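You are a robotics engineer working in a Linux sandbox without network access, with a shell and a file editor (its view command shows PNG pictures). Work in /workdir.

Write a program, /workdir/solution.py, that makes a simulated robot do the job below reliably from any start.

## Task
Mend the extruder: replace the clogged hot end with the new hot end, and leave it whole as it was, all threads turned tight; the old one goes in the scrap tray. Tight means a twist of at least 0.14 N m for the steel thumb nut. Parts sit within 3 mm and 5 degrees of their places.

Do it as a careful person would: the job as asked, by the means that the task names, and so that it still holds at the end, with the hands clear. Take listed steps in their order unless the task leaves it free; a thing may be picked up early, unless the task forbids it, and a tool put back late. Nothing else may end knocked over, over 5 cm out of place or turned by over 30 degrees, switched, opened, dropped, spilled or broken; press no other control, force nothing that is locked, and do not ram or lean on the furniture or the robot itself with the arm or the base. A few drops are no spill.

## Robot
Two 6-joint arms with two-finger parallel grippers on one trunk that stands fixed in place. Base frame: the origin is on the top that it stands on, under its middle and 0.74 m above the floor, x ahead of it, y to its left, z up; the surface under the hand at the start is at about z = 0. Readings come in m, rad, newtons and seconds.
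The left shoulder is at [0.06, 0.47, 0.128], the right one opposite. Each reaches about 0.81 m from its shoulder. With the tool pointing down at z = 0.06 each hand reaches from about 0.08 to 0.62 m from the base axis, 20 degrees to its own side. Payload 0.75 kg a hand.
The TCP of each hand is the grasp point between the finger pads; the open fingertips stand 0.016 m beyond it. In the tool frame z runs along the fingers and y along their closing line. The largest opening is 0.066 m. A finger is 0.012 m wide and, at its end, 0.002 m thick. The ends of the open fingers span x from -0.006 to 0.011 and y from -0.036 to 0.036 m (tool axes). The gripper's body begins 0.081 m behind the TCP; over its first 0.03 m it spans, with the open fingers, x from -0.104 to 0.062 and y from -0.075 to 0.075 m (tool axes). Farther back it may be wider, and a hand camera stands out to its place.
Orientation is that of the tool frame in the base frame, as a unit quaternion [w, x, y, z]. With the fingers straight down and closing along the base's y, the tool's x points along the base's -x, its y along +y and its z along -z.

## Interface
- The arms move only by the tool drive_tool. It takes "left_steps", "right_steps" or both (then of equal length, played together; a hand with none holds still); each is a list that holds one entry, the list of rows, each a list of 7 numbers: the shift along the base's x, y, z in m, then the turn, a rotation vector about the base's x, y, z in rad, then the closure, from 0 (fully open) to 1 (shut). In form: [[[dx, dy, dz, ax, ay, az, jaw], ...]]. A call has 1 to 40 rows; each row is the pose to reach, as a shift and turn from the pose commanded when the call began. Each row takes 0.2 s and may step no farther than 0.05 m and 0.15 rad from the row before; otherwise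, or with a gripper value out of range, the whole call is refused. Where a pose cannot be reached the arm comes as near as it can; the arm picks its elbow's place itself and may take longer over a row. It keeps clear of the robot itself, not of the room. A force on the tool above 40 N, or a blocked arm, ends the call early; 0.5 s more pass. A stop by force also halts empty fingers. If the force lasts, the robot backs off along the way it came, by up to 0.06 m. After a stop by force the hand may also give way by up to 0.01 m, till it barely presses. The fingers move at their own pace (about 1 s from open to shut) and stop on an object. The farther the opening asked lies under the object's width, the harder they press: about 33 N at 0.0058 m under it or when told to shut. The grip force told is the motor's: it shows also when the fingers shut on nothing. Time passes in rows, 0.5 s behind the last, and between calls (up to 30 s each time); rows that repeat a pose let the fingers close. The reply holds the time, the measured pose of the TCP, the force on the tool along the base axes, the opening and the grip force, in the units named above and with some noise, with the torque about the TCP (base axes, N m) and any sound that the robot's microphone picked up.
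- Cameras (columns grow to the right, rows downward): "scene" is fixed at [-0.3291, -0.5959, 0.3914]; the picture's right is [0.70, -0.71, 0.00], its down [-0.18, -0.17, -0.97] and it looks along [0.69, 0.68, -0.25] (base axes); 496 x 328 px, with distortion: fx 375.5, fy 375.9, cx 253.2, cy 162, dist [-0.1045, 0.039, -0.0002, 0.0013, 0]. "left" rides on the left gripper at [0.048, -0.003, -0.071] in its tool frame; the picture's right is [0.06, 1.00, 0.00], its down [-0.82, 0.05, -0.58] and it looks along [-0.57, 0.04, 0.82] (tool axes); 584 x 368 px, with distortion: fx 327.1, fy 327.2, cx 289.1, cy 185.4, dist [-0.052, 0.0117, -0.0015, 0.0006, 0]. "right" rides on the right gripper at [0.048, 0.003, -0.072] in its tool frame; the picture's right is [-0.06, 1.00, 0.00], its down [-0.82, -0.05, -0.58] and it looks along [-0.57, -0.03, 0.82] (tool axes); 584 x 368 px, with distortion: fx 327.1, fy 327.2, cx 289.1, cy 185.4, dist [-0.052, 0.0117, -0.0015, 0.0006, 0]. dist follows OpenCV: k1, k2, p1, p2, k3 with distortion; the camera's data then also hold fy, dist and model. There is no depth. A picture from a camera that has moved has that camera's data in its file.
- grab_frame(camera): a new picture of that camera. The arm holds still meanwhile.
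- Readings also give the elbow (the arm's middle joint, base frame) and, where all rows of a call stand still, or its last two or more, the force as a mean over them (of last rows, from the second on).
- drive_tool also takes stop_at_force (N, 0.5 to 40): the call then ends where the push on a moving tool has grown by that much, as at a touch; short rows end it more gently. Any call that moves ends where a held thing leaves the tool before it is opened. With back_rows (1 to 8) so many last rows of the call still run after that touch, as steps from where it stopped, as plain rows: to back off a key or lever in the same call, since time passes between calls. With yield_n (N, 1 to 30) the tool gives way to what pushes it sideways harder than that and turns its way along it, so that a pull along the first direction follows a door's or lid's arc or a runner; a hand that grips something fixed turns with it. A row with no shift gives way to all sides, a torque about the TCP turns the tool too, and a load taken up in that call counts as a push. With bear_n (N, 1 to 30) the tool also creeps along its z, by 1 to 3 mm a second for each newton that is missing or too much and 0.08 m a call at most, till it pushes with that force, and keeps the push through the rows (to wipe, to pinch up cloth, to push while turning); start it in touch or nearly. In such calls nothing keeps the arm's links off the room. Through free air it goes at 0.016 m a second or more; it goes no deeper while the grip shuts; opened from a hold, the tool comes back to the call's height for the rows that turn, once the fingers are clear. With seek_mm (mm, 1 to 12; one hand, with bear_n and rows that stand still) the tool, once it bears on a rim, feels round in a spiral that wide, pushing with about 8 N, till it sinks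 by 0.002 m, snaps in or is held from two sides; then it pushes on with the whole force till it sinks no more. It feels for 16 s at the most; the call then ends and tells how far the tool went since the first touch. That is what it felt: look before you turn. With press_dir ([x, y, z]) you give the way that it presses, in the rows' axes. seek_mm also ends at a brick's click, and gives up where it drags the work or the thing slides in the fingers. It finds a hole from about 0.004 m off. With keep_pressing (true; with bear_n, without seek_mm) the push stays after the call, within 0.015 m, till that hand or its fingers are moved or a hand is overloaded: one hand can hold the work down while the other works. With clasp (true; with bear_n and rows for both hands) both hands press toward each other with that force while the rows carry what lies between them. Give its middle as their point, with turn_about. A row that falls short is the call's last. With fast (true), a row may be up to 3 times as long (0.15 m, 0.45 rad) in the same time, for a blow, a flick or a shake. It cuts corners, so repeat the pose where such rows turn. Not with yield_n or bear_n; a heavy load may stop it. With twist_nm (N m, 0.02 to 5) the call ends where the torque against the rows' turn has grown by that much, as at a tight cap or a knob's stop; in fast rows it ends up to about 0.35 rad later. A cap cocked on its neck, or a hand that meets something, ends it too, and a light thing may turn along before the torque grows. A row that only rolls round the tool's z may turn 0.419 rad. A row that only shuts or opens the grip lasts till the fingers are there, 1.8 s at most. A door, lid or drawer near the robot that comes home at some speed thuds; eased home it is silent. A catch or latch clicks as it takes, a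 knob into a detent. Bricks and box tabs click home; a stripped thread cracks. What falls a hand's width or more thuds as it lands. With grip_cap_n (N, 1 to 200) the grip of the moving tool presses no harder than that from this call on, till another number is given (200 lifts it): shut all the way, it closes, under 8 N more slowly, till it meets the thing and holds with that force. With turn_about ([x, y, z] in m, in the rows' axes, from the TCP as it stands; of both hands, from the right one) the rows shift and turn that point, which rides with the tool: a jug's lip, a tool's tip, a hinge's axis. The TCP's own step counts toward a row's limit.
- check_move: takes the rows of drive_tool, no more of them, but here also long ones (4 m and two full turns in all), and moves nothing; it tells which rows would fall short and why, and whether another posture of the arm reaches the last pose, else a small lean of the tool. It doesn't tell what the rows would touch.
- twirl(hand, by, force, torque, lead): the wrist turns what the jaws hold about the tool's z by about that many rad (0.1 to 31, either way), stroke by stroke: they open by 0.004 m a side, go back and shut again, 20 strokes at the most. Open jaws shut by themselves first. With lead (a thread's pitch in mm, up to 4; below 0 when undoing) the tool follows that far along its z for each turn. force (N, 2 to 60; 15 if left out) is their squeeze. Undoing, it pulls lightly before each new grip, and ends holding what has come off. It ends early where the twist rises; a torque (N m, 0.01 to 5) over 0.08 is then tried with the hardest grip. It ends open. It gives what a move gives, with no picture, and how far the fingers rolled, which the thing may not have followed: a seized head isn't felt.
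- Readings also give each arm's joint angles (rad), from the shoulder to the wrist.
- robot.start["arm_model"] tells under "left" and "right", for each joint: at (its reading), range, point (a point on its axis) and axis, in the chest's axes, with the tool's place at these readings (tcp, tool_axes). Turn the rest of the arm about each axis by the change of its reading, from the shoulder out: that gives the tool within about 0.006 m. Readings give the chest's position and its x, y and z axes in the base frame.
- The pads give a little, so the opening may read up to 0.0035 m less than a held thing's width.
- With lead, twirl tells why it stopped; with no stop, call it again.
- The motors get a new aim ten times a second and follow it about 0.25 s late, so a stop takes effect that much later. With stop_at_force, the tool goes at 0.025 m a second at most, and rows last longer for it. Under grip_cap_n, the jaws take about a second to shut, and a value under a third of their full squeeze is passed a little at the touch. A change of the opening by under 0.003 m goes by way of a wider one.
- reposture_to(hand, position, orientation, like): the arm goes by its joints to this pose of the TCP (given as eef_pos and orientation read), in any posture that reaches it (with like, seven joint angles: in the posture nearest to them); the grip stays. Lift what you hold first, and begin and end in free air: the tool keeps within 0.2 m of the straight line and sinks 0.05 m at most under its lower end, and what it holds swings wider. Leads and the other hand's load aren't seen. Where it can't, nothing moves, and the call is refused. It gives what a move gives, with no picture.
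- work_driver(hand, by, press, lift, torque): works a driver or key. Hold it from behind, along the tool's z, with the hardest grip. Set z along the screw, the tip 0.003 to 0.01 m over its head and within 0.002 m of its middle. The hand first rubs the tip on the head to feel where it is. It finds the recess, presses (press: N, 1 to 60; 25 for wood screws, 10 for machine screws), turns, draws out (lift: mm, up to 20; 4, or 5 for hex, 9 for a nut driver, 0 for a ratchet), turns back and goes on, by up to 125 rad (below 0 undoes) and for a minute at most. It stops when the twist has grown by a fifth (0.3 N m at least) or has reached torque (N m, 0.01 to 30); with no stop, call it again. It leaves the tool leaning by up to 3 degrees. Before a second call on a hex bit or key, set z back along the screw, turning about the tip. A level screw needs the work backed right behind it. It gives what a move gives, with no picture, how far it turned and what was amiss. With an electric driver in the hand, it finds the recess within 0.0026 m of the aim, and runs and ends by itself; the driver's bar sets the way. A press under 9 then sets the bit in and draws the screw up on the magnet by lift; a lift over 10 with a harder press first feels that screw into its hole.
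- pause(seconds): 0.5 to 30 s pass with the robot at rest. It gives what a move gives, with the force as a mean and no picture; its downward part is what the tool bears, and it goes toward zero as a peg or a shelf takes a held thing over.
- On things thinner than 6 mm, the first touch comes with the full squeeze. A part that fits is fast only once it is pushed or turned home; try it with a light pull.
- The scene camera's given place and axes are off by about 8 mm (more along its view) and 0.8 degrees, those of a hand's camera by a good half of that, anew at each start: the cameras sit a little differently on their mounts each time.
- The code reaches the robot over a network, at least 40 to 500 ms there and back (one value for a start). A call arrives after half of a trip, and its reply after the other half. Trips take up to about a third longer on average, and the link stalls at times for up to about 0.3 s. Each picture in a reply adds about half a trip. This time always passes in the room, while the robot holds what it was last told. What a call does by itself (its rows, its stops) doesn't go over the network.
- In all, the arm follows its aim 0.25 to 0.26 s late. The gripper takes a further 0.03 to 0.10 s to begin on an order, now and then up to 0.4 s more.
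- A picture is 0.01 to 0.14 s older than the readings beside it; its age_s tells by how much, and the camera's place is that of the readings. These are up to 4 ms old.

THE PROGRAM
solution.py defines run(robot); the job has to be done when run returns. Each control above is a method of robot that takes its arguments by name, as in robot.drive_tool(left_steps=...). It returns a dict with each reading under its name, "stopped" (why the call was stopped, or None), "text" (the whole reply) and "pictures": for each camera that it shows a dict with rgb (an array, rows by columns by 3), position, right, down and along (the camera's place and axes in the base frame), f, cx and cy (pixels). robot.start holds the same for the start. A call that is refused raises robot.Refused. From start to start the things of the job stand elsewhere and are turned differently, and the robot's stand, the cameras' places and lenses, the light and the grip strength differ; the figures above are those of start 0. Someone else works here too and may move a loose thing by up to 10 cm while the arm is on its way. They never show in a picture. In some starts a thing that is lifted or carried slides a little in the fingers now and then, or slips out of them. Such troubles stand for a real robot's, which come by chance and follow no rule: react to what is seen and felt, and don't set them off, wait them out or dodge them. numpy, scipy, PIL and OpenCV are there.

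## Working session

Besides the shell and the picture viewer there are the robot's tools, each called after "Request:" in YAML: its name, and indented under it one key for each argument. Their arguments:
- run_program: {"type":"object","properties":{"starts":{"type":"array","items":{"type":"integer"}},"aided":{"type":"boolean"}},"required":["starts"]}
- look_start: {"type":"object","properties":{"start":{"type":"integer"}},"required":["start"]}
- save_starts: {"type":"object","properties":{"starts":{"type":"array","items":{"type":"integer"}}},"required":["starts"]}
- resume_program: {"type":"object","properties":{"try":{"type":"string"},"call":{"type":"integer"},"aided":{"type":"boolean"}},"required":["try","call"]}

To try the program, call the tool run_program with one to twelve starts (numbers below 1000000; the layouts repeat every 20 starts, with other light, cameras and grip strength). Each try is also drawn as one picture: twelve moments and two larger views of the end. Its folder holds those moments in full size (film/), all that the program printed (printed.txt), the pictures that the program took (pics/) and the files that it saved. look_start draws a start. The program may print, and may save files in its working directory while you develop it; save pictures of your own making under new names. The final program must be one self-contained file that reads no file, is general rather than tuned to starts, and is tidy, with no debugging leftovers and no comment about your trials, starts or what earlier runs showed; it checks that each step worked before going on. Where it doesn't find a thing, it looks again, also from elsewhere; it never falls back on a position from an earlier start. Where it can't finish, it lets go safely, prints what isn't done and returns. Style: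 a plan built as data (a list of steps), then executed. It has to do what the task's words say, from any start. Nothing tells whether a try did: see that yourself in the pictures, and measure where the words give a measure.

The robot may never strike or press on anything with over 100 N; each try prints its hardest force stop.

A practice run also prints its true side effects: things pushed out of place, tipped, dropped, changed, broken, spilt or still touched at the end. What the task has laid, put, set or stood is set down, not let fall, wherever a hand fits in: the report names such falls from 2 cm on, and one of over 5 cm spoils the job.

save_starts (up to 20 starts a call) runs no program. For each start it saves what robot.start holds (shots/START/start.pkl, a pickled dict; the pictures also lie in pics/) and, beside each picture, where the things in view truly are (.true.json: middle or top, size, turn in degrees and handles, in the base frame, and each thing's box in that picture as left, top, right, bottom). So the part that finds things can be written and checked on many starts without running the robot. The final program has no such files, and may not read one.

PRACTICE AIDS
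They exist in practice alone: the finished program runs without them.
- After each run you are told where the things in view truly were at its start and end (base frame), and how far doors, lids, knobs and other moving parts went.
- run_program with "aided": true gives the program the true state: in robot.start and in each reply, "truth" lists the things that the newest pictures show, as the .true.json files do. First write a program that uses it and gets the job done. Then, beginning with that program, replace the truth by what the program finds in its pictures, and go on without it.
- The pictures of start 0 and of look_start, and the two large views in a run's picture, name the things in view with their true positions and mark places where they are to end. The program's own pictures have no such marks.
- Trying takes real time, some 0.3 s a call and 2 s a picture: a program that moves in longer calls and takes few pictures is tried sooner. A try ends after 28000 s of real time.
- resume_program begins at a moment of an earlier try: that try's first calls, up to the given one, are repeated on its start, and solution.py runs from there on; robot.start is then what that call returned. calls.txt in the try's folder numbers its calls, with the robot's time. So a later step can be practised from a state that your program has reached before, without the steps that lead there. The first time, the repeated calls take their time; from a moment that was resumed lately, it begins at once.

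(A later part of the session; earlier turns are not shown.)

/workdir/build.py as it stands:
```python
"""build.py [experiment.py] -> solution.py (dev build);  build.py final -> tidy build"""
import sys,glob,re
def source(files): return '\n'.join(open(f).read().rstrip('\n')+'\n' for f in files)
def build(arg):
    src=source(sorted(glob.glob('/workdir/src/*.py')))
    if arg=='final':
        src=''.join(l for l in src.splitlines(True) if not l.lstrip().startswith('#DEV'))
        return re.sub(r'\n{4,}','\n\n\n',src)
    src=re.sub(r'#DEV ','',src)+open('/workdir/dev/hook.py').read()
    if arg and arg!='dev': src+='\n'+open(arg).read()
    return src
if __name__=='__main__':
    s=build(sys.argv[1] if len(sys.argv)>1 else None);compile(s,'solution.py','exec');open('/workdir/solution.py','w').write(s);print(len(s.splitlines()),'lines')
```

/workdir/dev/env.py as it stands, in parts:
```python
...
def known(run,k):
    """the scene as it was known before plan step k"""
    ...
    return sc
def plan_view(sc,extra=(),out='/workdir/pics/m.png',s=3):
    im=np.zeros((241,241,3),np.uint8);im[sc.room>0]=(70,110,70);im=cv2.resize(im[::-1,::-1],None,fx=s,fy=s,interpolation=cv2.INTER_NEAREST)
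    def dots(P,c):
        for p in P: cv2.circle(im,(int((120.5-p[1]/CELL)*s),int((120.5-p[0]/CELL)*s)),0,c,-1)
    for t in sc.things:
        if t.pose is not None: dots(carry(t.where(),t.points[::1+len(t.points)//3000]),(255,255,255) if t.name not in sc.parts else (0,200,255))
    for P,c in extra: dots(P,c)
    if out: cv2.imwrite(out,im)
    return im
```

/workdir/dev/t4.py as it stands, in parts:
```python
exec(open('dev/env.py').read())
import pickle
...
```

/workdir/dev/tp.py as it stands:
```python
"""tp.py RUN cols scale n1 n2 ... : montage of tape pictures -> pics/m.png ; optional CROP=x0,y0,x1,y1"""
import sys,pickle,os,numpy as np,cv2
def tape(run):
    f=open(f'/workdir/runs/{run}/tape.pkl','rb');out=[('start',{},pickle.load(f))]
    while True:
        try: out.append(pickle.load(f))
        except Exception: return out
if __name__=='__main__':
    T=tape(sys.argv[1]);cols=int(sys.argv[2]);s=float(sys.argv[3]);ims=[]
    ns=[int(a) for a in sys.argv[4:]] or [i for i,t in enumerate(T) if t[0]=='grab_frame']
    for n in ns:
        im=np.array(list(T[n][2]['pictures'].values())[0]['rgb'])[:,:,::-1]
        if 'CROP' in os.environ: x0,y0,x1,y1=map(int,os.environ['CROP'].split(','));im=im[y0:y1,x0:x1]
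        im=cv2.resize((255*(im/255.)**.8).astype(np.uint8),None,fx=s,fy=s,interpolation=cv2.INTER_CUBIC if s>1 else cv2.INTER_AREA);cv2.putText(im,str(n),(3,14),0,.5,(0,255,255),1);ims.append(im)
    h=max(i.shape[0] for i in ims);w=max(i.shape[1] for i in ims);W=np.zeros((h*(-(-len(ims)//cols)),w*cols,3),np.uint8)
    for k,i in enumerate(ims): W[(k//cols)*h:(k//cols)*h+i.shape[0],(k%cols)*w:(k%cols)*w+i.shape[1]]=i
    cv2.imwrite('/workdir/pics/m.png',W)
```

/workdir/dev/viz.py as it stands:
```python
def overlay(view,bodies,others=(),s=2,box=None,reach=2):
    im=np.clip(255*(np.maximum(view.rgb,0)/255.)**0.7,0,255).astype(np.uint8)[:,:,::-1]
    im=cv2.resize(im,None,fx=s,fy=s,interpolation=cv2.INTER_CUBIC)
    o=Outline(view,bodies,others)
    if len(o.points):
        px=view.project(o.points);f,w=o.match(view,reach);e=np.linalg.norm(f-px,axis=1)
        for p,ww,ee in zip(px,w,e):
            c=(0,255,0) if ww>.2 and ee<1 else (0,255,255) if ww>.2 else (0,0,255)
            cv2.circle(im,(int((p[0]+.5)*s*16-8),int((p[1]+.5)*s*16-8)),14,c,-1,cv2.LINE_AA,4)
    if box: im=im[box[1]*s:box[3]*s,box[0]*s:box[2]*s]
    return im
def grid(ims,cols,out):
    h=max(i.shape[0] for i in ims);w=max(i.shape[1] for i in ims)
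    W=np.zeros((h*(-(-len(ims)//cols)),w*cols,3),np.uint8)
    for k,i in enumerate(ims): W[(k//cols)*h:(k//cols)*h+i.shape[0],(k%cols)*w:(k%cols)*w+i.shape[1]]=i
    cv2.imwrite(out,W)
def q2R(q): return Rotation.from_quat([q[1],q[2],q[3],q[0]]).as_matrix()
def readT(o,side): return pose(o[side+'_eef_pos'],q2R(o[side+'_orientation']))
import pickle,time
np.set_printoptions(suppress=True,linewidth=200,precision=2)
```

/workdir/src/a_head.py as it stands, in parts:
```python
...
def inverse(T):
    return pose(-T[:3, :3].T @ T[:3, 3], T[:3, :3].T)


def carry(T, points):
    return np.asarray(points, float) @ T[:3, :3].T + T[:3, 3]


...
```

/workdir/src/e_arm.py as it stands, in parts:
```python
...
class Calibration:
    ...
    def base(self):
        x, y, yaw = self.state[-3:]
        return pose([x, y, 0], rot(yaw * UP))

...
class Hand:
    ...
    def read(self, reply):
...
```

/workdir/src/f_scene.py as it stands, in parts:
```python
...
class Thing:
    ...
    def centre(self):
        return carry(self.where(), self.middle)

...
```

Request:
run_program:
  starts: [62,44,47,48,49,50]

```text
start 62: the program ran to its end; ended at 1404 s after 717 calls; force stops 0; side effects: none; picture: runs/032_start62/film.png
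truly, at the start (base frame, m): new hot end middle [0.145, -0.151, 0.011], turned -96.0 degrees; clamp plate middle [0.148, -0.04, 0.086], turned -90.0 degrees; motor unit middle [0.15, -0.04, 0.117], turned -90.0 degrees; steel thumb nut middle [0.152, 0.012, 0.104], turned -90.0 degrees; steel thumb nut middle [0.152, -0.092, 0.104], turned -90.0 degrees; clogged hot end middle [0.14, -0.04, 0.06], turned -90.0 degrees; scrap top [0.157, 0.249, 0.004], turned -90.0 degrees; extruder leaflet middle [0.433, -0.097, 0.133], turned -86.0 degrees; scrap tray middle [0.157, 0.249, 0.018], turned -90.0 degrees
truly, at the end (base frame, m): new hot end middle [0.14, -0.04, 0.06], turned -71.0 degrees; clamp plate middle [0.148, -0.039, 0.086], turned -90.0 degrees; motor unit middle [0.15, -0.04, 0.117], turned -90.0 degrees; steel thumb nut middle [0.152, 0.012, 0.104], turned 79.0 degrees; steel thumb nut middle [0.152, -0.092, 0.104], turned 159.0 degrees; clogged hot end middle [0.178, 0.253, 0.015], turned -30.0 degrees; scrap top [0.158, 0.25, 0.004], turned -90.0 degrees; scrap tray middle [0.158, 0.25, 0.018], turned -90.0 degrees; yellow filament spool middle [0.45, -0.54, 0.03], turned -65.0 degrees; extruder leaflet middle [0.433, -0.097, 0.133], turned -86.0 degrees
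trouble 331 put_on no hand can get at the new hot end
trouble 337 put_on no hand can get at the new hot end
The extruder is mended.

start 44: the program ran to its end; ended at 1503 s after 723 calls; force stops 0; side effects: none; picture: runs/032_start44/film.png
truly, at the start (base frame, m): new hot end middle [0.121, 0.032, 0.011], turned 64.0 degrees; clamp plate middle [0.248, 0.01, 0.086], turned -90.0 degrees; motor unit middle [0.25, 0.01, 0.117], turned -90.0 degrees; steel thumb nut middle [0.252, 0.062, 0.104], turned -90.0 degrees; steel thumb nut middle [0.252, -0.042, 0.104], turned -90.0 degrees; clogged hot end middle [0.24, 0.01, 0.06], turned -90.0 degrees; scrap tray middle [0.237, 0.282, 0.018], turned -94.0 degrees; yellow filament spool middle [0.55, -0.49, 0.03], turned -65.0 degrees; extruder leaflet middle [0.508, -0.059, 0.133], turned -92.0 degrees
truly, at the end (base frame, m): new hot end middle [0.24, 0.009, 0.06], turned 53.0 degrees; clamp plate middle [0.249, 0.009, 0.086], turned -90.0 degrees; motor unit middle [0.251, 0.01, 0.117], turned -90.0 degrees; steel thumb nut middle [0.252, 0.062, 0.104], turned 92.0 degrees; steel thumb nut middle [0.252, -0.042, 0.104], turned -66.0 degrees; clogged hot end middle [0.239, 0.249, 0.015], turned -9.0 degrees; scrap top [0.234, 0.279, 0.004], turned -93.0 degrees; scrap tray middle [0.234, 0.279, 0.018], turned -93.0 degrees; yellow filament spool middle [0.55, -0.49, 0.03], turned -65.0 degrees
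trouble 428 put_on the left arm stopped: stopped in row 8 (left hand): the held thing left the tool; the comm
trouble 429 get_clear the clamp plate slipped out of the fingers
The extruder is mended.

start 47: the program ran to its end; ended at 1361 s after 658 calls; force stops 0; side effects: none; picture: runs/032_start47/film.png
truly, at the start (base frame, m): new hot end middle [0.194, -0.366, 0.014], turned -88.0 degrees; clamp plate middle [0.198, -0.09, 0.086], turned -90.0 degrees; motor unit middle [0.2, -0.09, 0.117], turned -90.0 degrees; steel thumb nut middle [0.202, -0.038, 0.104], turned -90.0 degrees; steel thumb nut middle [0.202, -0.142, 0.104], turned -90.0 degrees; clogged hot end middle [0.19, -0.09, 0.06], turned -90.0 degrees; scrap top [0.133, 0.088, 0.004], turned -81.0 degrees; extruder leaflet middle [0.41, -0.179, 0.133], turned -91.0 degrees; yellow filament spool middle [0.5, -0.59, 0.03], turned -65.0 degrees; purple wire reel middle [0.53, 0.75, 0.015], turned 10.0 degrees
truly, at the end (base frame, m): new hot end middle [0.19, -0.09, 0.06], turned 60.0 degrees; clamp plate middle [0.198, -0.089, 0.086], turned -90.0 degrees; motor unit middle [0.199, -0.089, 0.117], turned -90.0 degrees; steel thumb nut middle [0.202, -0.038, 0.104], turned 110.0 degrees; steel thumb nut middle [0.202, -0.142, 0.104], turned -159.0 degrees; clogged hot end middle [0.151, 0.096, 0.015], turned 158.0 degrees; scrap top [0.133, 0.088, 0.004], turned -81.0 degrees; extruder leaflet middle [0.41, -0.179, 0.133], turned -91.0 degrees; yellow filament spool middle [0.5, -0.59, 0.03], turned -65.0 degrees
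The extruder is mended.

start 48: the program ran to its end; ended at 1481 s after 704 calls; force stops 0; side effects: none; picture: runs/032_start48/film.png
truly, at the start (base frame, m): new hot end middle [0.0, -0.178, 0.011], turned 91.0 degrees; clamp plate middle [0.148, -0.09, 0.086], turned -90.0 degrees; motor unit middle [0.15, -0.09, 0.117], turned -90.0 degrees; steel thumb nut middle [0.152, -0.038, 0.104], turned -90.0 degrees; steel thumb nut middle [0.152, -0.142, 0.104], turned -90.0 degrees; scrap top [0.18, 0.131, 0.004], turned -69.0 degrees; yellow filament spool middle [0.45, -0.59, 0.03], turned -65.0 degrees; extruder leaflet middle [0.421, -0.201, 0.133], turned -94.0 degrees; purple wire reel middle [0.48, 0.75, 0.015], turned 10.0 degrees
truly, at the end (base frame, m): new hot end middle [0.14, -0.09, 0.06], turned 114.0 degrees; clamp plate middle [0.148, -0.089, 0.086], turned -90.0 degrees; motor unit middle [0.149, -0.09, 0.117], turned -90.0 degrees; steel thumb nut middle [0.152, -0.038, 0.104], turned 163.0 degrees; steel thumb nut middle [0.152, -0.142, 0.104], turned 179.0 degrees; clogged hot end middle [0.198, 0.141, 0.015], turned 163.0 degrees; scrap top [0.18, 0.131, 0.004], turned -69.0 degrees; extruder leaflet middle [0.421, -0.201, 0.133], turned -94.0 degrees; yellow filament spool middle [0.45, -0.59, 0.03], turned -65.0 degrees; scrap tray middle [0.18, 0.131, 0.018], turned -69.0 degrees
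trouble 263 take_off the right arm stopped: out of reach
trouble 269 take_off the right arm stopped: out of reach
trouble 275 take_off the right arm stopped: out of reach
trouble 285 take_off the right arm stopped: out of reach
trouble 291 take_off the right arm stopped: out of reach
trouble 307 scrap the right hand cannot make way
trouble 308 scrap the right hand cannot make way
trouble 309 scrap the right hand cannot make way
trouble 310 scrap the right hand cannot make way
trouble 415 put_on there is no free way for the right hand
trouble 416 put_on there is no free way for the right hand
trouble 417 put_on there is no free way for the right hand
trouble 418 put_on there is no free way for the right hand
The extruder is mended.

start 49: the program ran to its end; ended at 1430 s after 657 calls; force stops 0; side effects: none; picture: runs/032_start49/film.png
truly, at the start (base frame, m): new hot end middle [0.32, -0.363, 0.011], turned 3.0 degrees; clamp plate middle [0.248, -0.09, 0.086], turned -90.0 degrees; motor unit middle [0.25, -0.09, 0.117], turned -90.0 degrees; steel thumb nut middle [0.252, -0.038, 0.104], turned -90.0 degrees; steel thumb nut middle [0.252, -0.142, 0.104], turned -90.0 degrees; clogged hot end middle [0.24, -0.09, 0.06], turned -90.0 degrees; scrap top [0.176, 0.153, 0.004], turned -106.0 degrees; extruder leaflet middle [0.489, -0.059, 0.133], turned -84.0 degrees; purple wire reel middle [0.58, 0.75, 0.015], turned 10.0 degrees
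truly, at the end (base frame, m): clamp plate middle [0.248, -0.089, 0.086], turned -90.0 degrees; motor unit middle [0.251, -0.089, 0.117], turned -90.0 degrees; clogged hot end middle [0.162, 0.164, 0.015], turned 167.0 degrees; scrap top [0.176, 0.153, 0.004], turned -106.0 degrees; scrap tray middle [0.176, 0.153, 0.018], turned -106.0 degrees
The extruder is mended.

start 50: the program ran to its end; ended at 1481 s after 710 calls; force stops 0; side effects: none; picture: runs/032_start50/film.png
truly, at the start (base frame, m): new hot end middle [0.126, -0.01, 0.011], turned 66.0 degrees; clamp plate middle [0.248, 0.01, 0.086], turned -90.0 degrees; motor unit middle [0.25, 0.01, 0.117], turned -90.0 degrees; steel thumb nut middle [0.252, 0.062, 0.104], turned -90.0 degrees; steel thumb nut middle [0.252, -0.042, 0.104], turned -90.0 degrees; clogged hot end middle [0.24, 0.01, 0.06], turned -90.0 degrees; scrap top [0.229, 0.179, 0.004], turned -90.0 degrees; scrap tray middle [0.229, 0.179, 0.018], turned -90.0 degrees; extruder leaflet middle [0.491, -0.065, 0.133], turned -101.0 degrees
truly, at the end (base frame, m): new hot end middle [0.24, 0.01, 0.06], turned 51.0 degrees; clamp plate middle [0.248, 0.009, 0.086], turned -90.0 degrees; motor unit middle [0.251, 0.01, 0.117], turned -90.0 degrees; steel thumb nut middle [0.252, 0.062, 0.104], turned -175.0 degrees; steel thumb nut middle [0.252, -0.042, 0.104], turned 39.0 degrees; clogged hot end middle [0.212, 0.177, 0.015], turned -26.0 degrees; scrap top [0.229, 0.178, 0.004], turned -90.0 degrees; scrap tray middle [0.229, 0.178, 0.018], turned -90.0 degrees; yellow filament spool middle [0.55, -0.49, 0.03], turned -65.0 degrees
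The extruder is mended.
```

```bash
cd /workdir && for s in 62 44 47 48 49 50; do echo == $s; grep -E "^enter|^TROUBLE|^sticks|^tightened" runs/032_start$s/log.txt | cut -c1-150; done
```

```text
== 62
TROUBLE put_on no hand can get at the new hot end
TROUBLE put_on no hand can get at the new hot end
enter new hot end (0, 0) [ 0.13 -0.16 49.72 -1.61 -0.03  0.  ]
enter clamp plate (0, 0) [ 0.24 -0.32 19.76 -1.16  0.24  0.07]
enter motor unit (0, 0) [-0.17 -0.24  9.99 -1.1   0.42 -0.23]
enter right nut (0, 0) [-0.84  0.25  4.57 -0.95  0.6   0.  ]
tightened right nut 0.24
enter left nut (0, 0) [-0.59  0.2   3.37  1.14  0.27 -0.  ]
tightened left nut 0.24
== 44
enter new hot end (0, 0) [ 0.17 -0.44 50.38  1.22  0.15 -0.  ]
TROUBLE put_on the left arm stopped: stopped in row 8 (left hand): the held thing left the tool; the commanded pose is now the measured one
TROUBLE get_clear the clamp plate slipped out of the fingers
enter clamp plate (0, 0) [ 0.15 -0.12 22.14  0.64  0.29  0.13]
enter motor unit (0, 0) [ 0.42 -0.05  8.96  0.63  0.24 -0.01]
enter right nut (0, 0) [ 0.12 -0.14  4.77 -0.84  0.21  0.  ]
tightened right nut 0.24
enter left nut (0, 0) [-0.13  0.66  4.42  0.8   0.52 -0.  ]
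tightened left nut 0.24
== 47
enter new hot end (0, 0) [ 0.22 -0.38 50.13 -2.05 -0.21  0.  ]
enter clamp plate (0, 0) [-0.23 -0.36 18.75 -1.34  0.38  0.27]
enter motor unit (0, 0) [-0.85 -0.66  7.14 -1.23  0.8  -0.14]
enter right nut (0, 0) [ 0.18 -0.23  4.73 -1.23  0.4   0.  ]
tightened right nut 0.24
enter left nut (0, 0) [-0.53 -0.72  3.65 -0.92  0.32  0.  ]
tightened left nut 0.24
== 48
TROUBLE take_off the right arm stopped: out of reach
TROUBLE take_off the right arm stopped: out of reach
TROUBLE take_off the right arm stopped: out of reach
TROUBLE take_off the right arm stopped: out of reach
TROUBLE take_off the right arm stopped: out of reach
TROUBLE scrap the right hand cannot make way
TROUBLE scrap the right hand cannot make way
TROUBLE scrap the right hand cannot make way
TROUBLE scrap the right hand cannot make way
enter new hot end (0, 0) [-1.06  0.35 53.55 -1.28 -0.75  0.  ]
TROUBLE put_on there is no free way for the right hand
TROUBLE put_on there is no free way for the right hand
TROUBLE put_on there is no free way for the right hand
TROUBLE put_on there is no free way for the right hand
enter clamp plate (0, 0) [ 0.12 -0.09 19.93 -1.52  0.52  0.03]
enter motor unit (0, 0) [ 0.41 -0.47  9.42 -0.95  0.14  0.09]
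enter right nut (0, 0) [-0.16 -0.04  4.79 -1.44  0.36  0.  ]
tightened right nut 0.24
enter left nut (0, 0) [-0.27 -0.31  4.62 -1.17  0.37  0.  ]
tightened left nut 0.24
== 49
enter new hot end (0, 0) [ 0.48 -0.45 51.23 -1.35  0.39  0.  ]
enter clamp plate (0, 0) [-0.61 -0.6  19.04 -1.01  0.6   0.03]
enter motor unit (0, 0) [-0.66 -0.73  6.72 -1.23  0.99  0.05]
enter right nut (0, 0) [-0.66 -0.53  3.54 -1.07  0.89  0.  ]
tightened right nut 0.24
enter left nut (0, 0) [-0.71 -0.95  3.94 -0.95  0.58  0.  ]
tightened left nut 0.24
== 50
enter new hot end (0, 0) [-0.34  0.26 51.15  1.34 -0.14  0.  ]
enter clamp plate (0, 0) [-0.13  0.04 20.35  0.85  0.44  0.06]
enter motor unit (0, 0) [ 0.33 -0.4   8.92  0.88  0.62  0.16]
enter right nut (0, 0) [-0.56 -0.6   3.94 -0.85  0.58  0.  ]
tightened right nut 0.24
enter left nut (0, 0) [ 0.23  0.35  4.29  0.68  0.55 -0.  ]
tightened left nut 0.24
```

```bash
cd /workdir && awk '/ #25[5-9] | #26[0-9] /{f=1} / #310 /{f=0} f' runs/032_start48/log.txt | grep -vE "^match|creep|settle" | cut -c1-330 | head -70
```

```text
 #255 578s drive r 4  F [-0.5, -1.9, -0.7] Tz 0.05 w 0.0535 33.0  
 #256 580s drive r 4  F [0.1, 2.8, -0.2] Tz 0.0 w 0.0535 32.5  
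 #257 582s drive r 4  F [0.9, 2.0, 0.5] Tz 0.01 w 0.0535 32.5  
 #258 583s drive r 4  F [-0.8, -0.3, -1.0] Tz 0.02 w 0.0535 32.3  
 #259 585s drive r 4  F [0.8, 2.9, 1.5] Tz -0.02 w 0.0535 32.8  
 #260 586s drive r 4  F [1.3, 2.0, 0.1] Tz -0.01 w 0.0535 32.5  
 #261 pic right
in hand clamp plate [-0.09 -0.01  0.71  0.04  0.02  0.23]
travel right [-322.08 -301.21   37.72] (58, np.float64(0.35))
 #262 598s drive r 40  F [-4.0, 2.2, 4.3] Tz 0.0 w 0.0535 32.7  
 #263 602s drive r 21  F [-1.2, 1.0, 3.6] Tz 0.02 w 0.0535 32.8  ["right hand out of reach, approached as far as the arm can: row 14 (row 14: the arm would meet the robot's body; short by 0.015 m and 0.0 rad)"]
TROUBLE take_off the right arm stopped: out of reach
 #264 603s drive r 1  F [-4.2, 1.9, 1.2] Tz 0.07 w 0.0535 33.0  
 #265 605s drive r 4  F [-1.1, 0.2, -1.1] Tz -0.03 w 0.0535 32.7  
 #266 606s drive r 4  F [1.3, -1.0, 0.2] Tz -0.01 w 0.0535 32.2  
 #267 608s drive r 4  F [1.5, -0.3, 0.5] Tz -0.01 w 0.0535 32.9  
 #268 609s drive r 4  F [-0.7, -0.3, 0.5] Tz -0.01 w 0.0535 32.5  
travel right [-322.08 -301.21   37.72] (5, np.float64(0.105))
 #269 611s drive r 8  F [-1.0, 1.0, 2.0] Tz -0.01 w 0.0535 32.7  ["right hand out of reach, approached as far as the arm can: row 1 (row 1: the arm would meet the robot's body; short by 0.009 m and 0.0 rad)"]
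TROUBLE take_off the right arm stopped: out of reach
 #270 612s drive r 1  F [-4.2, 0.7, 1.7] Tz 0.01 w 0.0535 32.6  
 #271 613s drive r 4  F [1.1, 0.1, 0.2] Tz -0.01 w 0.0535 32.8  
 #272 614s drive r 4  F [2.0, -0.4, -0.7] Tz -0.04 w 0.0535 32.5  
 #273 616s drive r 4  F [3.8, -1.0, -2.8] Tz 0.02 w 0.0535 32.6  
 #274 618s drive r 4  F [3.2, -1.4, -2.6] Tz -0.03 w 0.0535 32.8  
travel right [-359.99 -302.4    37.72] (9, np.float64(0.116))
 #275 620s drive r 12  F [0.2, 0.5, 2.3] Tz -0.04 w 0.0535 32.7  ["right hand out of reach, approached as far as the arm can: row 7 (row 7: the arm would meet the robot's body; short by 0.008 m and 0.087 rad)"]
TROUBLE take_off the right arm stopped: out of reach
 #276 621s drive r 1  F [-2.1, -0.1, 0.1] Tz 0.04 w 0.0535 33.4  
 #277 623s drive r 4  F [3.1, -1.1, -1.1] Tz 0.0 w 0.0535 32.6  
 #278 624s drive r 4  F [1.6, -0.5, -1.5] Tz -0.01 w 0.0535 33.1  
 #279 626s drive r 4  F [0.3, -0.1, -0.8] Tz 0.01 w 0.0535 32.4  
 #280 627s drive r 4  F [1.8, -1.5, -0.7] Tz -0.02 w 0.0535 32.7  
travel right [-359.99 -302.4    37.72] (3, np.float64(0.064))
 #281 630s drive r 6  F [-0.7, 0.5, -1.4] Tz 0.04 w 0.0535 32.4  
 #282 pic right
in hand clamp plate [-0.1   0.04  0.72  0.14 -0.01  0.19]
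 #283 634s drive r 5  F [-4.7, 1.2, -1.6] Tz 0.02 w 0.0535 33.1  
 #284 635s drive r 4  F [-1.2, 0.8, -3.2] Tz -0.02 w 0.0535 32.7  
 #285 636s drive r 4  F [-0.6, -0.1, 0.9] Tz 0.0 w 0.0535 32.5  ["right hand out of reach, approached as far as the arm can: row 1 (row 1: the arm would meet the robot's body; short by 0.004 m and 0.0 rad)"]
TROUBLE take_off the right arm stopped: out of reach
 #286 637s drive r 1  F [-3.2, 0.6, -2.4] Tz 0.05 w 0.0535 32.7  
 #287 639s drive r 4  F [0.0, -0.4, 0.5] Tz -0.02 w 0.0535 32.8  
 #288 640s drive r 4  F [-0.9, 0.5, -1.6] Tz 0.04 w 0.0535 32.7  
 #289 642s drive r 4  F [0.0, 1.0, 0.5] Tz -0.04 w 0.0535 33.1  
 #290 643s drive r 4  F [0.6, -1.3, -2.5] Tz 0.01 w 0.0535 32.9  
travel right [-322.12   38.87   37.72] (29, np.float64(0.127))
 #291 646s drive r 32  F [-6.4, 2.3, -2.8] Tz 0.04 w 0.0535 32.8  ["right hand out of reach, approached as far as the arm can: row 1 (row 1: the arm would meet the robot's body; short by 0.01 m and 0.017 rad)"]
TROUBLE take_off the right arm stopped: out of reach
 #292 647s drive r 1  F [-6.0, 1.7, -0.7] Tz 0.0 w 0.0535 32.7  
 #293 649s drive r 4  F [-0.6, -0.3, -1.5] Tz -0.05 w 0.0535 32.9  
 #294 650s drive r 4  F [-0.8, -0.1, -1.3] Tz 0.02 w 0.0535 32.8  
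 #295 652s drive r 4  F [1.6, 0.0, -0.7] Tz -0.03 w 0.0535 32.8  
 #296 653s drive r 4  F [-0.3, -0.9, -0.5] Tz 0.02 w 0.0535 33.0  
travel right [-322.12   38.87   37.72] (23, np.float64(0.101))
 #297 661s drive r 26  F [0.1, 0.6, -1.0] Tz -0.01 w 0.0535 32.4  
 #298 pic right
in hand clamp plate [-0.09  0.03  0.69  0.07 -0.12  0.2 ]
 #299 665s drive r 5  F [3.5, -7.2, -2.0] Tz -0.03 w 0.0535 32.6  
 #300 666s drive r 4  F [0.2, 1.0, -0.5] Tz 0.0 w 0.0535 32.4  
 #301 668s drive r 4  F [-2.8, 4.5, -1.4] Tz 0.01 w 0.0535 33.1  
 #302 670s drive r 4  F [0.9, -2.3, 1.7] Tz 0.02 w 0.0535 32.3  
 #303 671s drive r 4  F [1.4, -2.7, 6.4] Tz -0.01 w 0.0535 32.0  
set down clamp plate height -1.2
 #304 672s drive r 1  F [0.3, -0.7, 0.2] Tz -0.01 w 0.0535 32.4  
 #305 673s drive r 2  F [2.2, -4.3, -1.0] Tz 0.01 w 0.0661 0.0  
 #306 676s drive r 9  F [-0.4, 0.3, -0.9] Tz 0.01 w 0.0661 0.1  
 #307 pic right
===== lay the clogged hot end in the scrap tray 307
TROUBLE scrap the right hand cannot make way
```

```bash
cd /workdir && cat > dev/t1.py <<'EOF'
exec(open('dev/env.py').read())
ims=[]
for run in ('032_start48','032_start62','032_start44','032_start47','032_start49','032_start50'):
    sc=known(run,8);im=plan_view(sc,out=None,s=2);cv2.putText(im,run,(5,15),0,.5,(255,255,255));ims.append(im)
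    B=inverse(sc.calibration.base())
    print(run,[(n[:5],(carry(B,p.centre())[:2]*1e3).round()) for n,p in sc.parts.items()])
grid(ims,3,'pics/m.png')
EOF
OMP_NUM_THREADS=1 python dev/t1.py
```

```text
032_start48 [('right', array([ 272., -125.])), ('left ', array([ 273., -205.])), ('motor', array([-188., -213.])), ('clamp', array([-171.,  -53.])), ('clogg', array([141., -89.])), ('new h', array([   2., -179.]))]
032_start62 [('right', array([  21., -118.])), ('left ', array([ 63., 120.])), ('motor', array([ -99., -157.])), ('clamp', array([-180., -317.])), ('clogg', array([151., -39.])), ('new h', array([ 154., -148.]))]
032_start44 [('right', array([ 106., -109.])), ('left ', array([126., 147.])), ('motor', array([-34., 169.])), ('clamp', array([407., 307.])), ('clogg', array([236.,   8.])), ('new h', array([117.,  31.]))]
032_start47 [('right', array([  78., -109.])), ('left ', array([  18., -148.])), ('motor', array([-123., -168.])), ('clamp', array([-123., -330.])), ('clogg', array([188., -91.])), ('new h', array([ 192., -364.]))]
032_start49 [('right', array([ 116., -108.])), ('left ', array([ 138., -168.])), ('motor', array([  -3., -187.])), ('clamp', array([ 476., -410.])), ('clogg', array([247., -90.])), ('new h', array([ 326., -363.]))]
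032_start50 [('right', array([ 113., -106.])), ('left ', array([ 92., 110.])), ('motor', array([-28., 169.])), ('clamp', array([413., 312.])), ('clogg', array([243.,  12.])), ('new h', array([129.,  -9.]))]
```

View /workdir/pics/m.png

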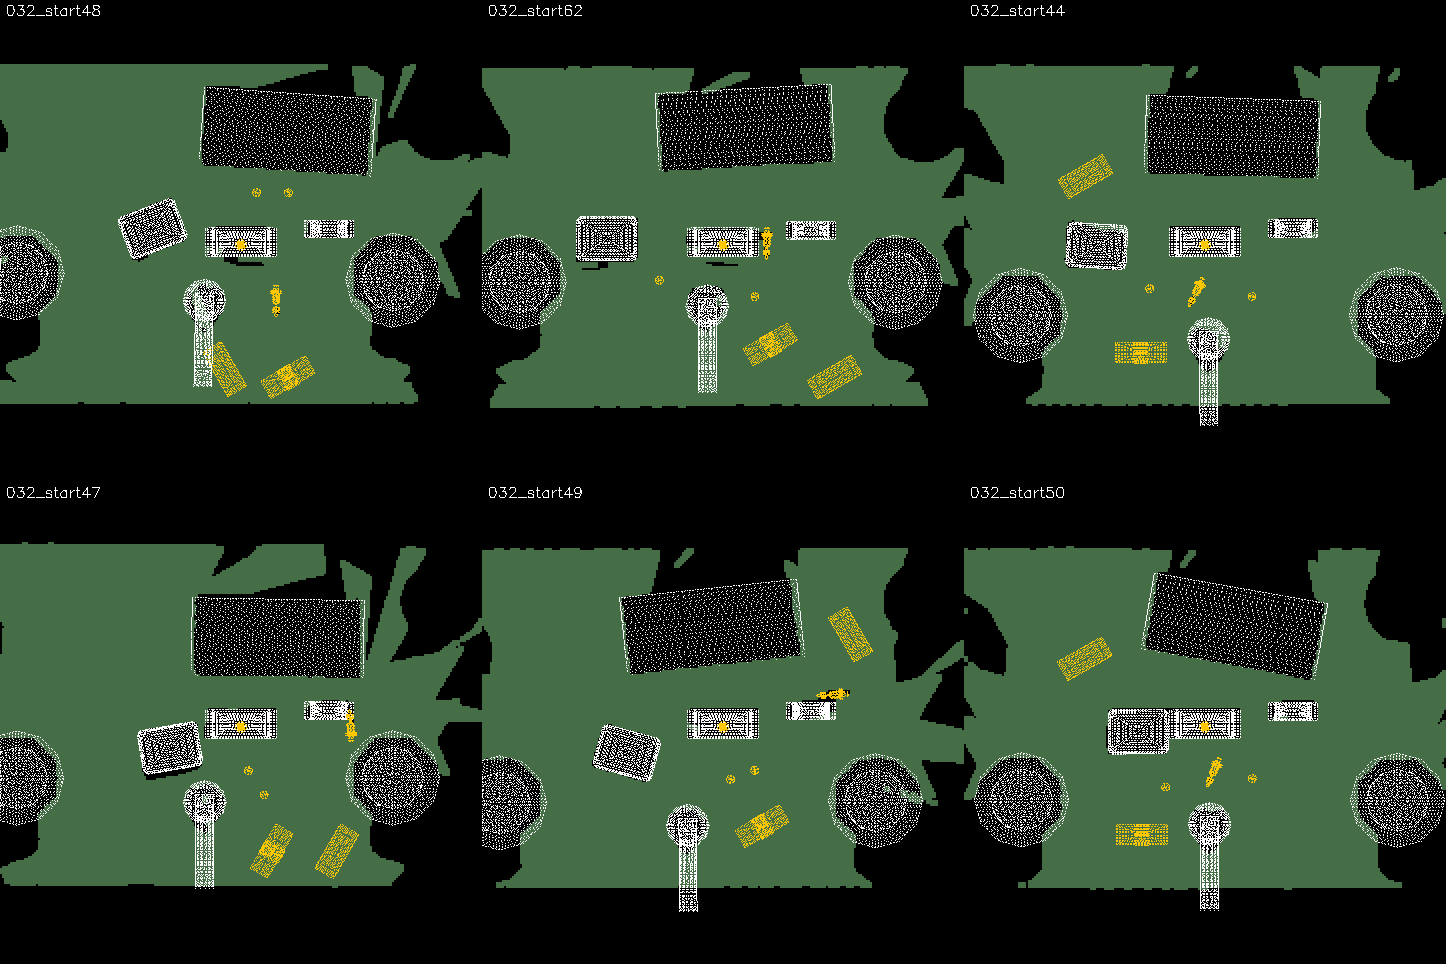

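View /workdir/runs/032_start48/film.png

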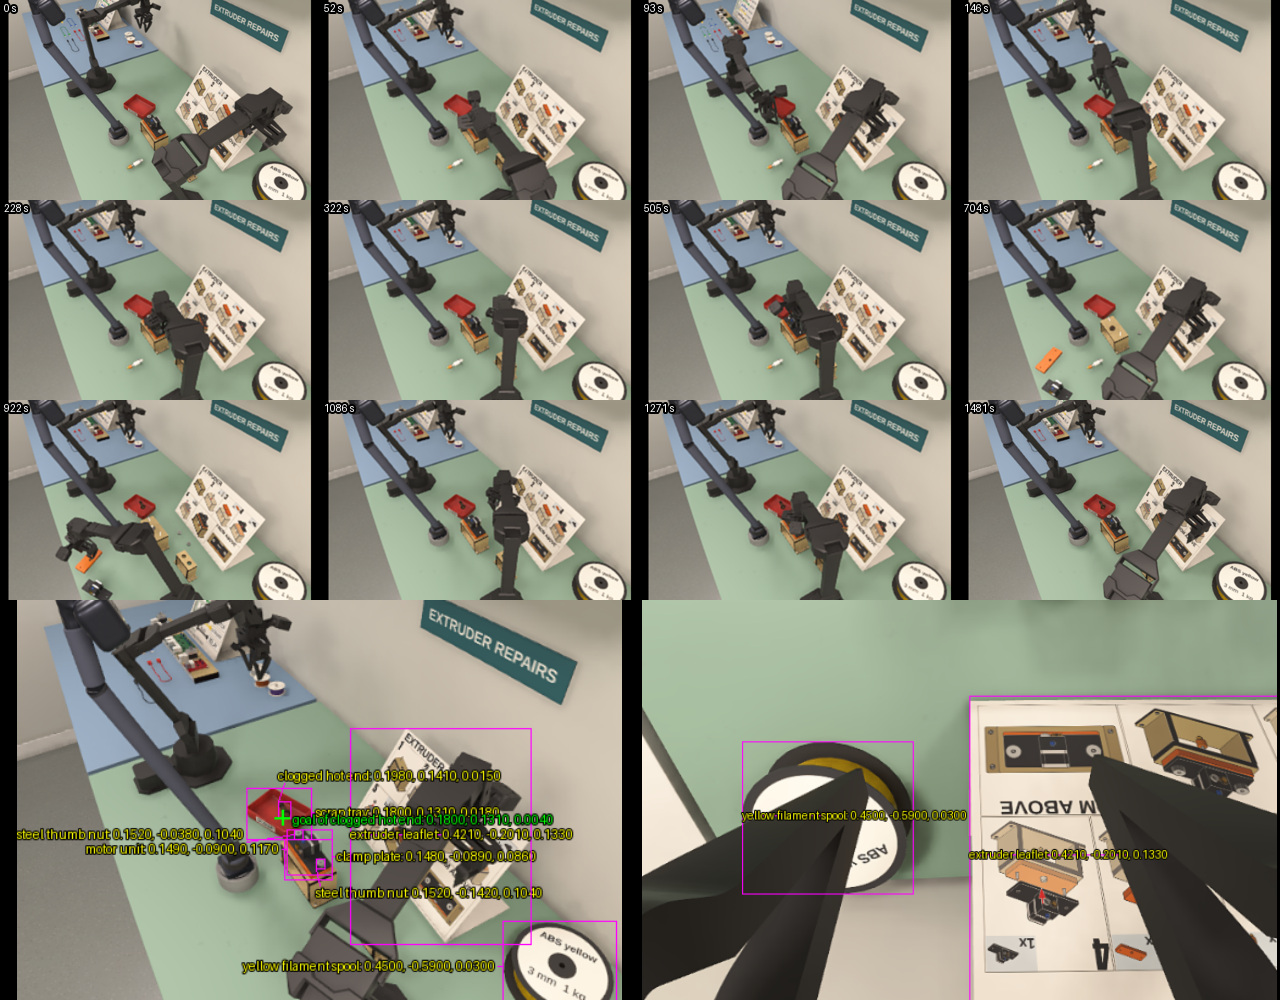

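View /workdir/runs/030_start46/film.png

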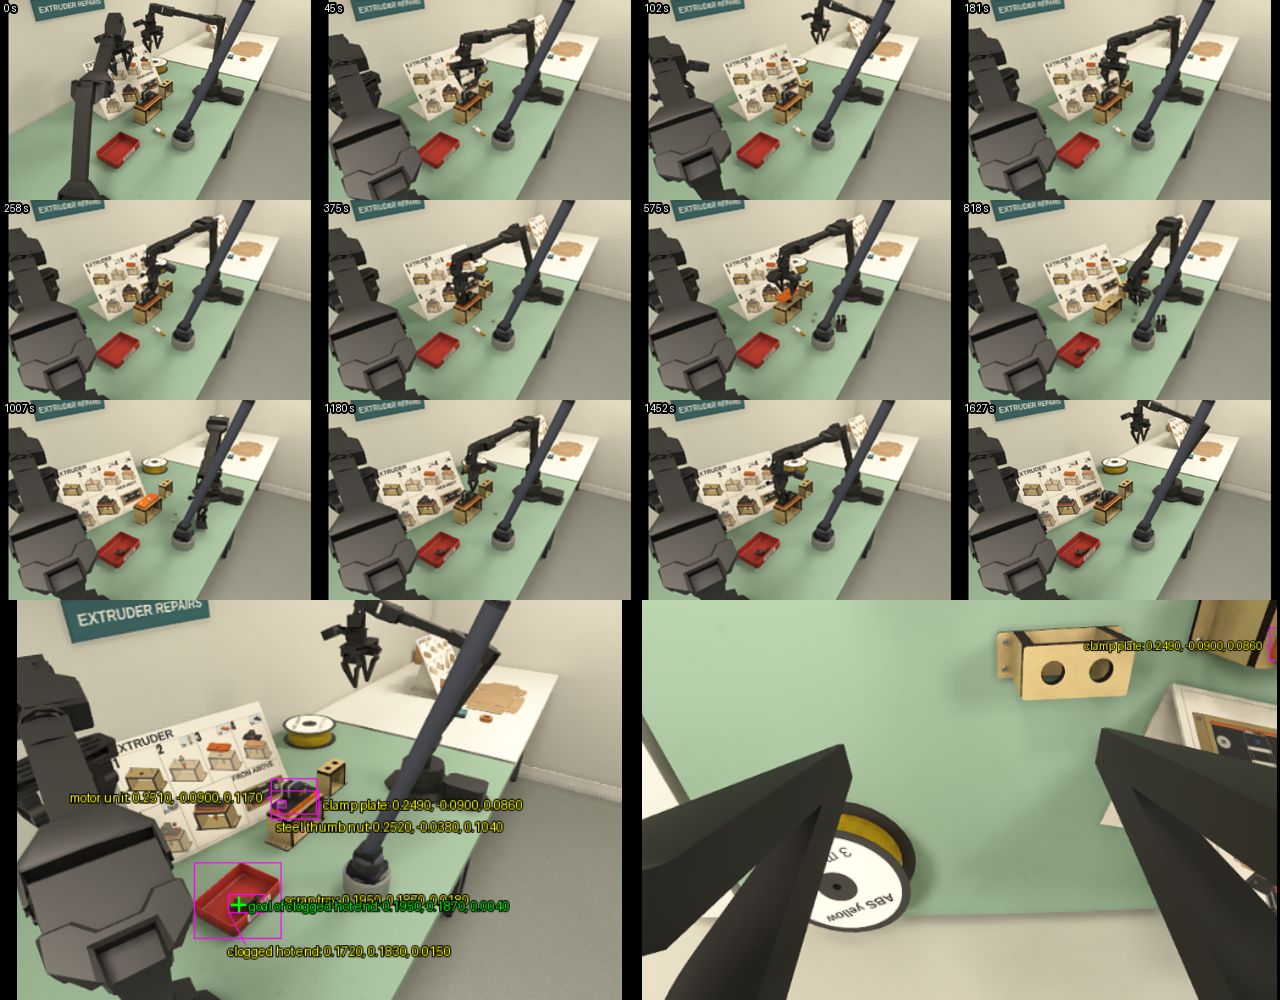

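```bash
cd /workdir && grep -E "^leaflet" runs/030_start4*/log.txt runs/032*/log.txt; ls runs/030_start46/film; awk '/ #42[0-9] /{f=1} / #470 /{f=0} f' runs/032_start44/log.txt | grep -vE "creep|settle" | cut -c1-220 | head -60
```

```text
runs/030_start40/log.txt:leaflet 148 [535.97  28.97   0.     0.     0.     1.81] [440.]
runs/030_start41/log.txt:leaflet 136 [491.47 -50.32   0.     0.     0.    -8.44] [435.]
runs/030_start42/log.txt:leaflet 151 [447.6  -94.88   0.     0.     0.     2.95] [440.]
runs/030_start43/log.txt:leaflet 165 [ 346.53 -232.37    0.      0.      0.      0.23] [455.]
runs/030_start45/log.txt:leaflet 150 [431.85 162.93   0.     0.     0.     3.21] [440.]
runs/030_start46/log.txt:leaflet 127 [ 445.26 -159.33    0.      0.      0.     -9.25] [435.]
runs/032_start44/log.txt:leaflet 138 [505.46 -60.18   0.     0.     0.    -2.12] [435.]
runs/032_start47/log.txt:leaflet 155 [ 410.46 -182.45    0.      0.      0.     -1.02] [430.]
runs/032_start48/log.txt:leaflet 153 [ 425.93 -199.65    0.      0.      0.     -2.88] [430.]
runs/032_start49/log.txt:leaflet 150 [496.7  -64.02   0.     0.     0.     5.65] [445.]
runs/032_start50/log.txt:leaflet 136 [494.09 -61.35   0.     0.     0.    -9.94] [440.]
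runs/032_start62/log.txt:leaflet 154 [446.59 -94.46   0.     0.     0.     3.01] [440.]
00_0s.png
01_45s.png
02_102s.png
03_181s.png
04_258s.png
05_375s.png
06_575s.png
07_818s.png
08_1007s.png
09_1180s.png
10_1452s.png
11_1627s.png
 #420 907s drive l 2  F [-0.6, 0.0, 0.5] Tz 0.0 w 0.0532 32.8  
 #421 909s drive l 4  F [2.6, -2.3, -1.1] Tz 0.0 w 0.0532 32.5  
 #422 910s drive l 4  F [3.6, -1.0, -1.4] Tz -0.01 w 0.0532 32.8  
 #423 912s drive l 4  F [7.0, -3.1, -0.9] Tz 0.05 w 0.0532 33.2  
 #424 913s drive l 4  F [2.1, -1.4, -1.2] Tz -0.03 w 0.0532 32.6  
 #425 915s drive l 4  F [7.3, -3.6, -1.9] Tz 0.0 w 0.0532 33.1  
 #426 916s drive l 4  F [3.9, -1.5, -2.1] Tz 0.05 w 0.0532 32.6  
 #427 pic left
match clamp plate 427 [ 0.06 -0.03  0.15  0.51 -0.03 -0.05] sd [0.44 0.05 0.12 0.72 0.19 0.07] share 0.58 171 alike 0.63
match clamp plate 427 [ 0.17 -0.03  0.15  0.56  6.92 -0.01] sd [0.51 0.05 0.13 0.75 0.21 0.07] share 0.57 168 alike 0.62
match clamp plate 427 [ 0.01 -0.03  0.17  0.52 -7.01 -0.07] sd [0.39 0.05 0.12 0.69 0.19 0.07] share 0.58 171 alike 0.63
in hand clamp plate [ 0.34 -0.05  1.11  0.51 -0.07  0.08]
travel left [ -1.87   2.87 184.6 ] (29, np.float64(0.19))
 #428 920s drive l 32  F [0.9, -0.9, 2.9] Tz 0.02 w 0.0 25.8 stopped in row 8 (left hand): the held thing left the tool; the commanded pose is now the measured one ['stopped in row 8 (left hand): the held thing left the 
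TROUBLE put_on the left arm stopped: stopped in row 8 (left hand): the held thing left the tool; the commanded pose is now the measured one
 #429 921s drive l 1  F [3.4, -1.0, -0.4] Tz 0.03 w 0.0 25.6  
TROUBLE get_clear the clamp plate slipped out of the fingers
 #430 922s drive l 1  F [3.8, -1.8, 0.0] Tz 0.01 w 0.0 26.3  
 #431 924s drive l 2  F [3.7, -2.5, 0.7] Tz 0.03 w 0.0251 0.2  
 #432 926s drive l 9  F [-4.2, 2.2, -3.0] Tz 0.03 w 0.0251 0.1  
travel left [162.7  299.08 236.85] (26, np.float64(0.237))
 #433 933s drive l 29  F [2.4, -0.8, 0.5] Tz 0.04 w 0.0251 0.0  
 #434 935s drive l 2  F [0.8, -0.3, -0.8] Tz 0.02 w 0.0661 0.0  
 #435 pic left
stand left [0. 0. 0. 0. 0. 0.] sd [1.93 2.02 2.06 0.78 0.81 0.77] 0.0 0
match clamp plate 435 [-0.78 -0.28 -0.04 -0.05 -0.05  0.74] sd [2.7  2.58 1.48 1.97 1.99 2.95] share 0.01 1 alike 0.20
match clamp plate 435 [ 0.    0.04  0.   -0.01 -0.01  0.  ] sd [3.65 2.98 1.47 1.99 1.99 3.89] share 0.00 0 alike 0.16
guess clamp plate 435 0.62 [232.9  222.53   0.     0.     0.    30.  ]
match clamp plate 435 [-4.49  5.69 -0.35  0.02  0.01 -0.31] sd [1.27 1.07 2.46 1.31 1.42 0.42] share 0.95 74 alike 0.87
match clamp plate 435 [-0.02  0.04  0.02 -0.04 -0.   -0.01] sd [0.75 0.7  1.37 1.1  1.19 0.39] share 0.96 75 alike 0.88
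match clamp plate 435 [ 0.02 -0.03  0.   -0.02  0.07  0.02] sd [1.1  1.45 1.44 1.87 1.46 0.57] share 0.72 55 alike 0.94
off seat clamp plate [230.39 228.25 -80.33  -0.01   0.01  29.68]
best grip clamp plate left [227.15 230.43  18.67 155.62 -90.42  -0.  ] 1
travel left [227.16 230.44  63.67] (30, np.float64(0.237))
 #436 944s drive l 33  F [-3.6, 2.5, -1.7] Tz 0.02 w 0.0661 0.1  
 #437 pic left
match clamp plate 437 [-1.01  0.32  1.06  0.35 -0.12  0.01] sd [0.11 0.18 0.21 0.52 1.06 0.11] share 0.73 190 alike 0.76
match clamp plate 437 [-1.1   0.48  1.03  0.13  0.04  0.02] sd [0.33 0.58 0.22 0.75 1.13 0.11] share 0.64 168 alike 0.73
 #438 947s drive l 4  F [2.6, -1.9, 0.9] Tz 0.0 w 0.0661 0.1  
 #439 948s drive l 4  F [3.7, -1.1, -0.6] Tz 0.04 w 0.0661 0.1  
 #440 950s drive l 4  F [0.1, 0.0, -1.0] Tz -0.01 w 0.0661 0.2  
 #441 952s drive l 4  F [-2.7, 1.7, 0.0] Tz 0.03 w 0.0661 0.0  
 #442 953s drive l 4  F [0.4, -0.1, -0.2] Tz 0.04 w 0.0661 0.0  
 #443 955s drive l 4  F [1.5, -0.6, -1.2] Tz -0.04 w 0.0661 0.0  
 #444 956s drive l 4  F [2.1, -0.2, 0.3] Tz 0.01 w 0.0661 0.1  
 #445 958s drive l 4  F [-0.1, 0.2, -0.2] Tz -0.04 w 0.0661 0.0  
 #446 959s drive l 4  F [-2.3, 2.1, -1.1] Tz -0.01 w 0.0661 0.0  
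 #447 960s drive l 2  F [3.8, -1.7, 0.2] Tz 0.01 w 0.0536 32.7  
 #448 962s drive l 4  F [-1.5, 1.8, -2.5] Tz -0.01 w 0.0536 32.6  
 #449 964s drive l 4  F [1.5, -0.9, -1.7] Tz 0.0 w 0.0536 33.0  
 #450 965s drive l 4  F [-2.5, 2.3, -3.0] Tz -0.01 w 0.0536 32.5  
 #451 966s drive l 4  F [-3.2, 1.8, -1.5] Tz -0.04 w 0.0536 32.5  
 #452 968s drive l 4  F [0.3, -1.0, -2.9] Tz 0.0 w 0.0536 32.6  
 #453 969s drive l 4  F [1.4, -0.6, -2.8] Tz -0.03 w 0.0536 33.3  
 #454 pic left
match clamp plate 454 [-0.33 -0.42  0.02 -0.1   0.42 -0.  ] sd [0.51 0.04 0.12 0.68 0.2  0.07] share 0.57 170 alike 0.63
match clamp plate 454 [-0.27 -0.42  0.01 -0.09  7.39 -0.01] sd [0.52 0.04 0.12 0.69 0.21 0.07] share 0.56 166 alike 0.63
match clamp plate 454 [-0.39 -0.43  0.03 -0.11 -6.55  0.  ] sd [0.49 0.04 0.12 0.67 0.2  0.07] share 0.57 171 alike 0.62
in hand clamp plate [-0.52  0.   -0.12 -0.16  0.13 -0.07]
travel left [ -2.05   1.93 184.43] (28, np.float64(0.189))
```

```bash
cd /workdir && cat runs/030_start46/printed.txt | tail -5; awk '/ 81[0-9]s /{f=1} / 101[0-9]s /{f=0} f' runs/030_start46/log.txt | grep -vE "^match|creep|settle" | cut -c1-150 | awk '{ if ($0 ~ /drive/) { split($0,a,"F \\["); split(a[2],b,"]"); n=split(b[1],c,","); m=sqrt(c[1]^2+c[2]^2+c[3]^2); if (m>9 || $5>8) print } else print }' | head -70
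```

```text
The extruder is mended.
 #373 pic right
in hand new hot end [-0.77  0.14  0.48 -0.2  -0.42 -0.09]
travel right [-21.26  -2.95 174.38] (40, np.float64(0.174))
 #374 840s drive r 40  F [0.4, 2.3, 2.4] Tz -0.12 w 0.0107 33.2  
 #375 848s drive r 36  F [1.3, -0.5, -2.2] Tz 0.15 w 0.0107 32.4  
 #376 pic right
stand right [ 0.29 -0.52  0.01 -0.   -0.03 -0.01] sd [0.39 0.31 1.53 0.84 0.77 0.75] 0.4 29
in hand new hot end [-1.04  0.12  0.91 -0.27 -0.68 -0.1 ]
 #378 pic right
stand right [ 0.09 -0.51 -0.01 -0.01 -0.04 -0.04] sd [0.39 0.31 1.5  0.84 0.77 0.73] 0.58 45
in hand new hot end [-1.22  0.12  1.2  -0.31 -0.81 -0.13]
enter new hot end (0, 0) [ 0.55  0.1  52.1  -1.69 -0.12  0.  ]
 #401 887s drive r 4  F [-5.0, -7.5, 9.9] Tz -0.12 w 0.0107 32.8  
 #404 892s drive r 9  F [1.2, -1.4, -1.1] Tz -0.03 w 0.0208 0.1  
 #406 pic right
stand right [ 0.4  -0.4   0.47 -0.5  -0.31 -0.09] sd [0.11 0.11 0.17 0.13 0.1  0.12] 0.8 330
off seat new hot end [ 0.1  -0.12  0.76  0.04  0.07 -0.  ]
===== put on the clamp plate 406
off seat clamp plate [  45.28 -399.87  -79.27   -0.15    0.17  -29.62]
best grip clamp plate right [  44.58 -397.66   19.73   90.41 -155.39   -0.02] 2
travel right [  44.74 -397.58   64.73] (28, np.float64(0.14))
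 #407 904s drive r 40  F [0.8, -0.1, 2.0] Tz 0.04 w 0.0659 0.0  
 #409 pic right
 #431 pic right
in hand clamp plate [ 0.47  0.03 -1.14 -0.03 -0.37  0.14]
travel right [ -1.98   3.09 143.34] (28, np.float64(0.156))
 #432 948s drive r 31  F [-1.1, -2.0, -2.1] Tz -0.01 w 0.0533 32.4  
 #433 pic right
stand right [0. 0. 0. 0. 0. 0.] sd [1.67 1.67 1.65 0.79 0.79 0.76] 0.0 0
in hand clamp plate [ 0.39  0.03 -1.03  0.04 -0.41  0.19]
 #435 pic right
stand right [0. 0. 0. 0. 0. 0.] sd [1.66 1.67 1.65 0.79 0.79 0.76] 0.0 0
in hand clamp plate [ 0.36  0.02 -1.03  0.05 -0.39  0.19]
enter clamp plate (0, 0) [-0.46 -0.22 19.87 -0.89  0.73 -0.06]
 #449 976s drive r 9  F [3.3, 3.7, 1.2] Tz -0.01 w 0.0659 0.1  
 #450 pic right
stand right [ 0.   -0.31  0.08 -0.06  0.07  0.01] sd [0.18 0.48 0.17 0.28 0.51 0.08] 0.97 198
off seat clamp plate [ 0.55  0.11  0.34 -0.27 -0.25 -0.02]
===== put on the motor unit 450
off seat motor unit [-258.75  -75.12  -92.69   -0.11   -0.12   29.83]
best grip motor unit right [-252.35  -71.34   40.32  173.83   46.3     0.18] 2
travel right [-252.45  -71.28   85.32] (16, np.float64(0.142))
 #451 985s drive r 33  F [0.1, 1.2, -0.8] Tz -0.01 w 0.0659 0.1  
 #452 pic right
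```

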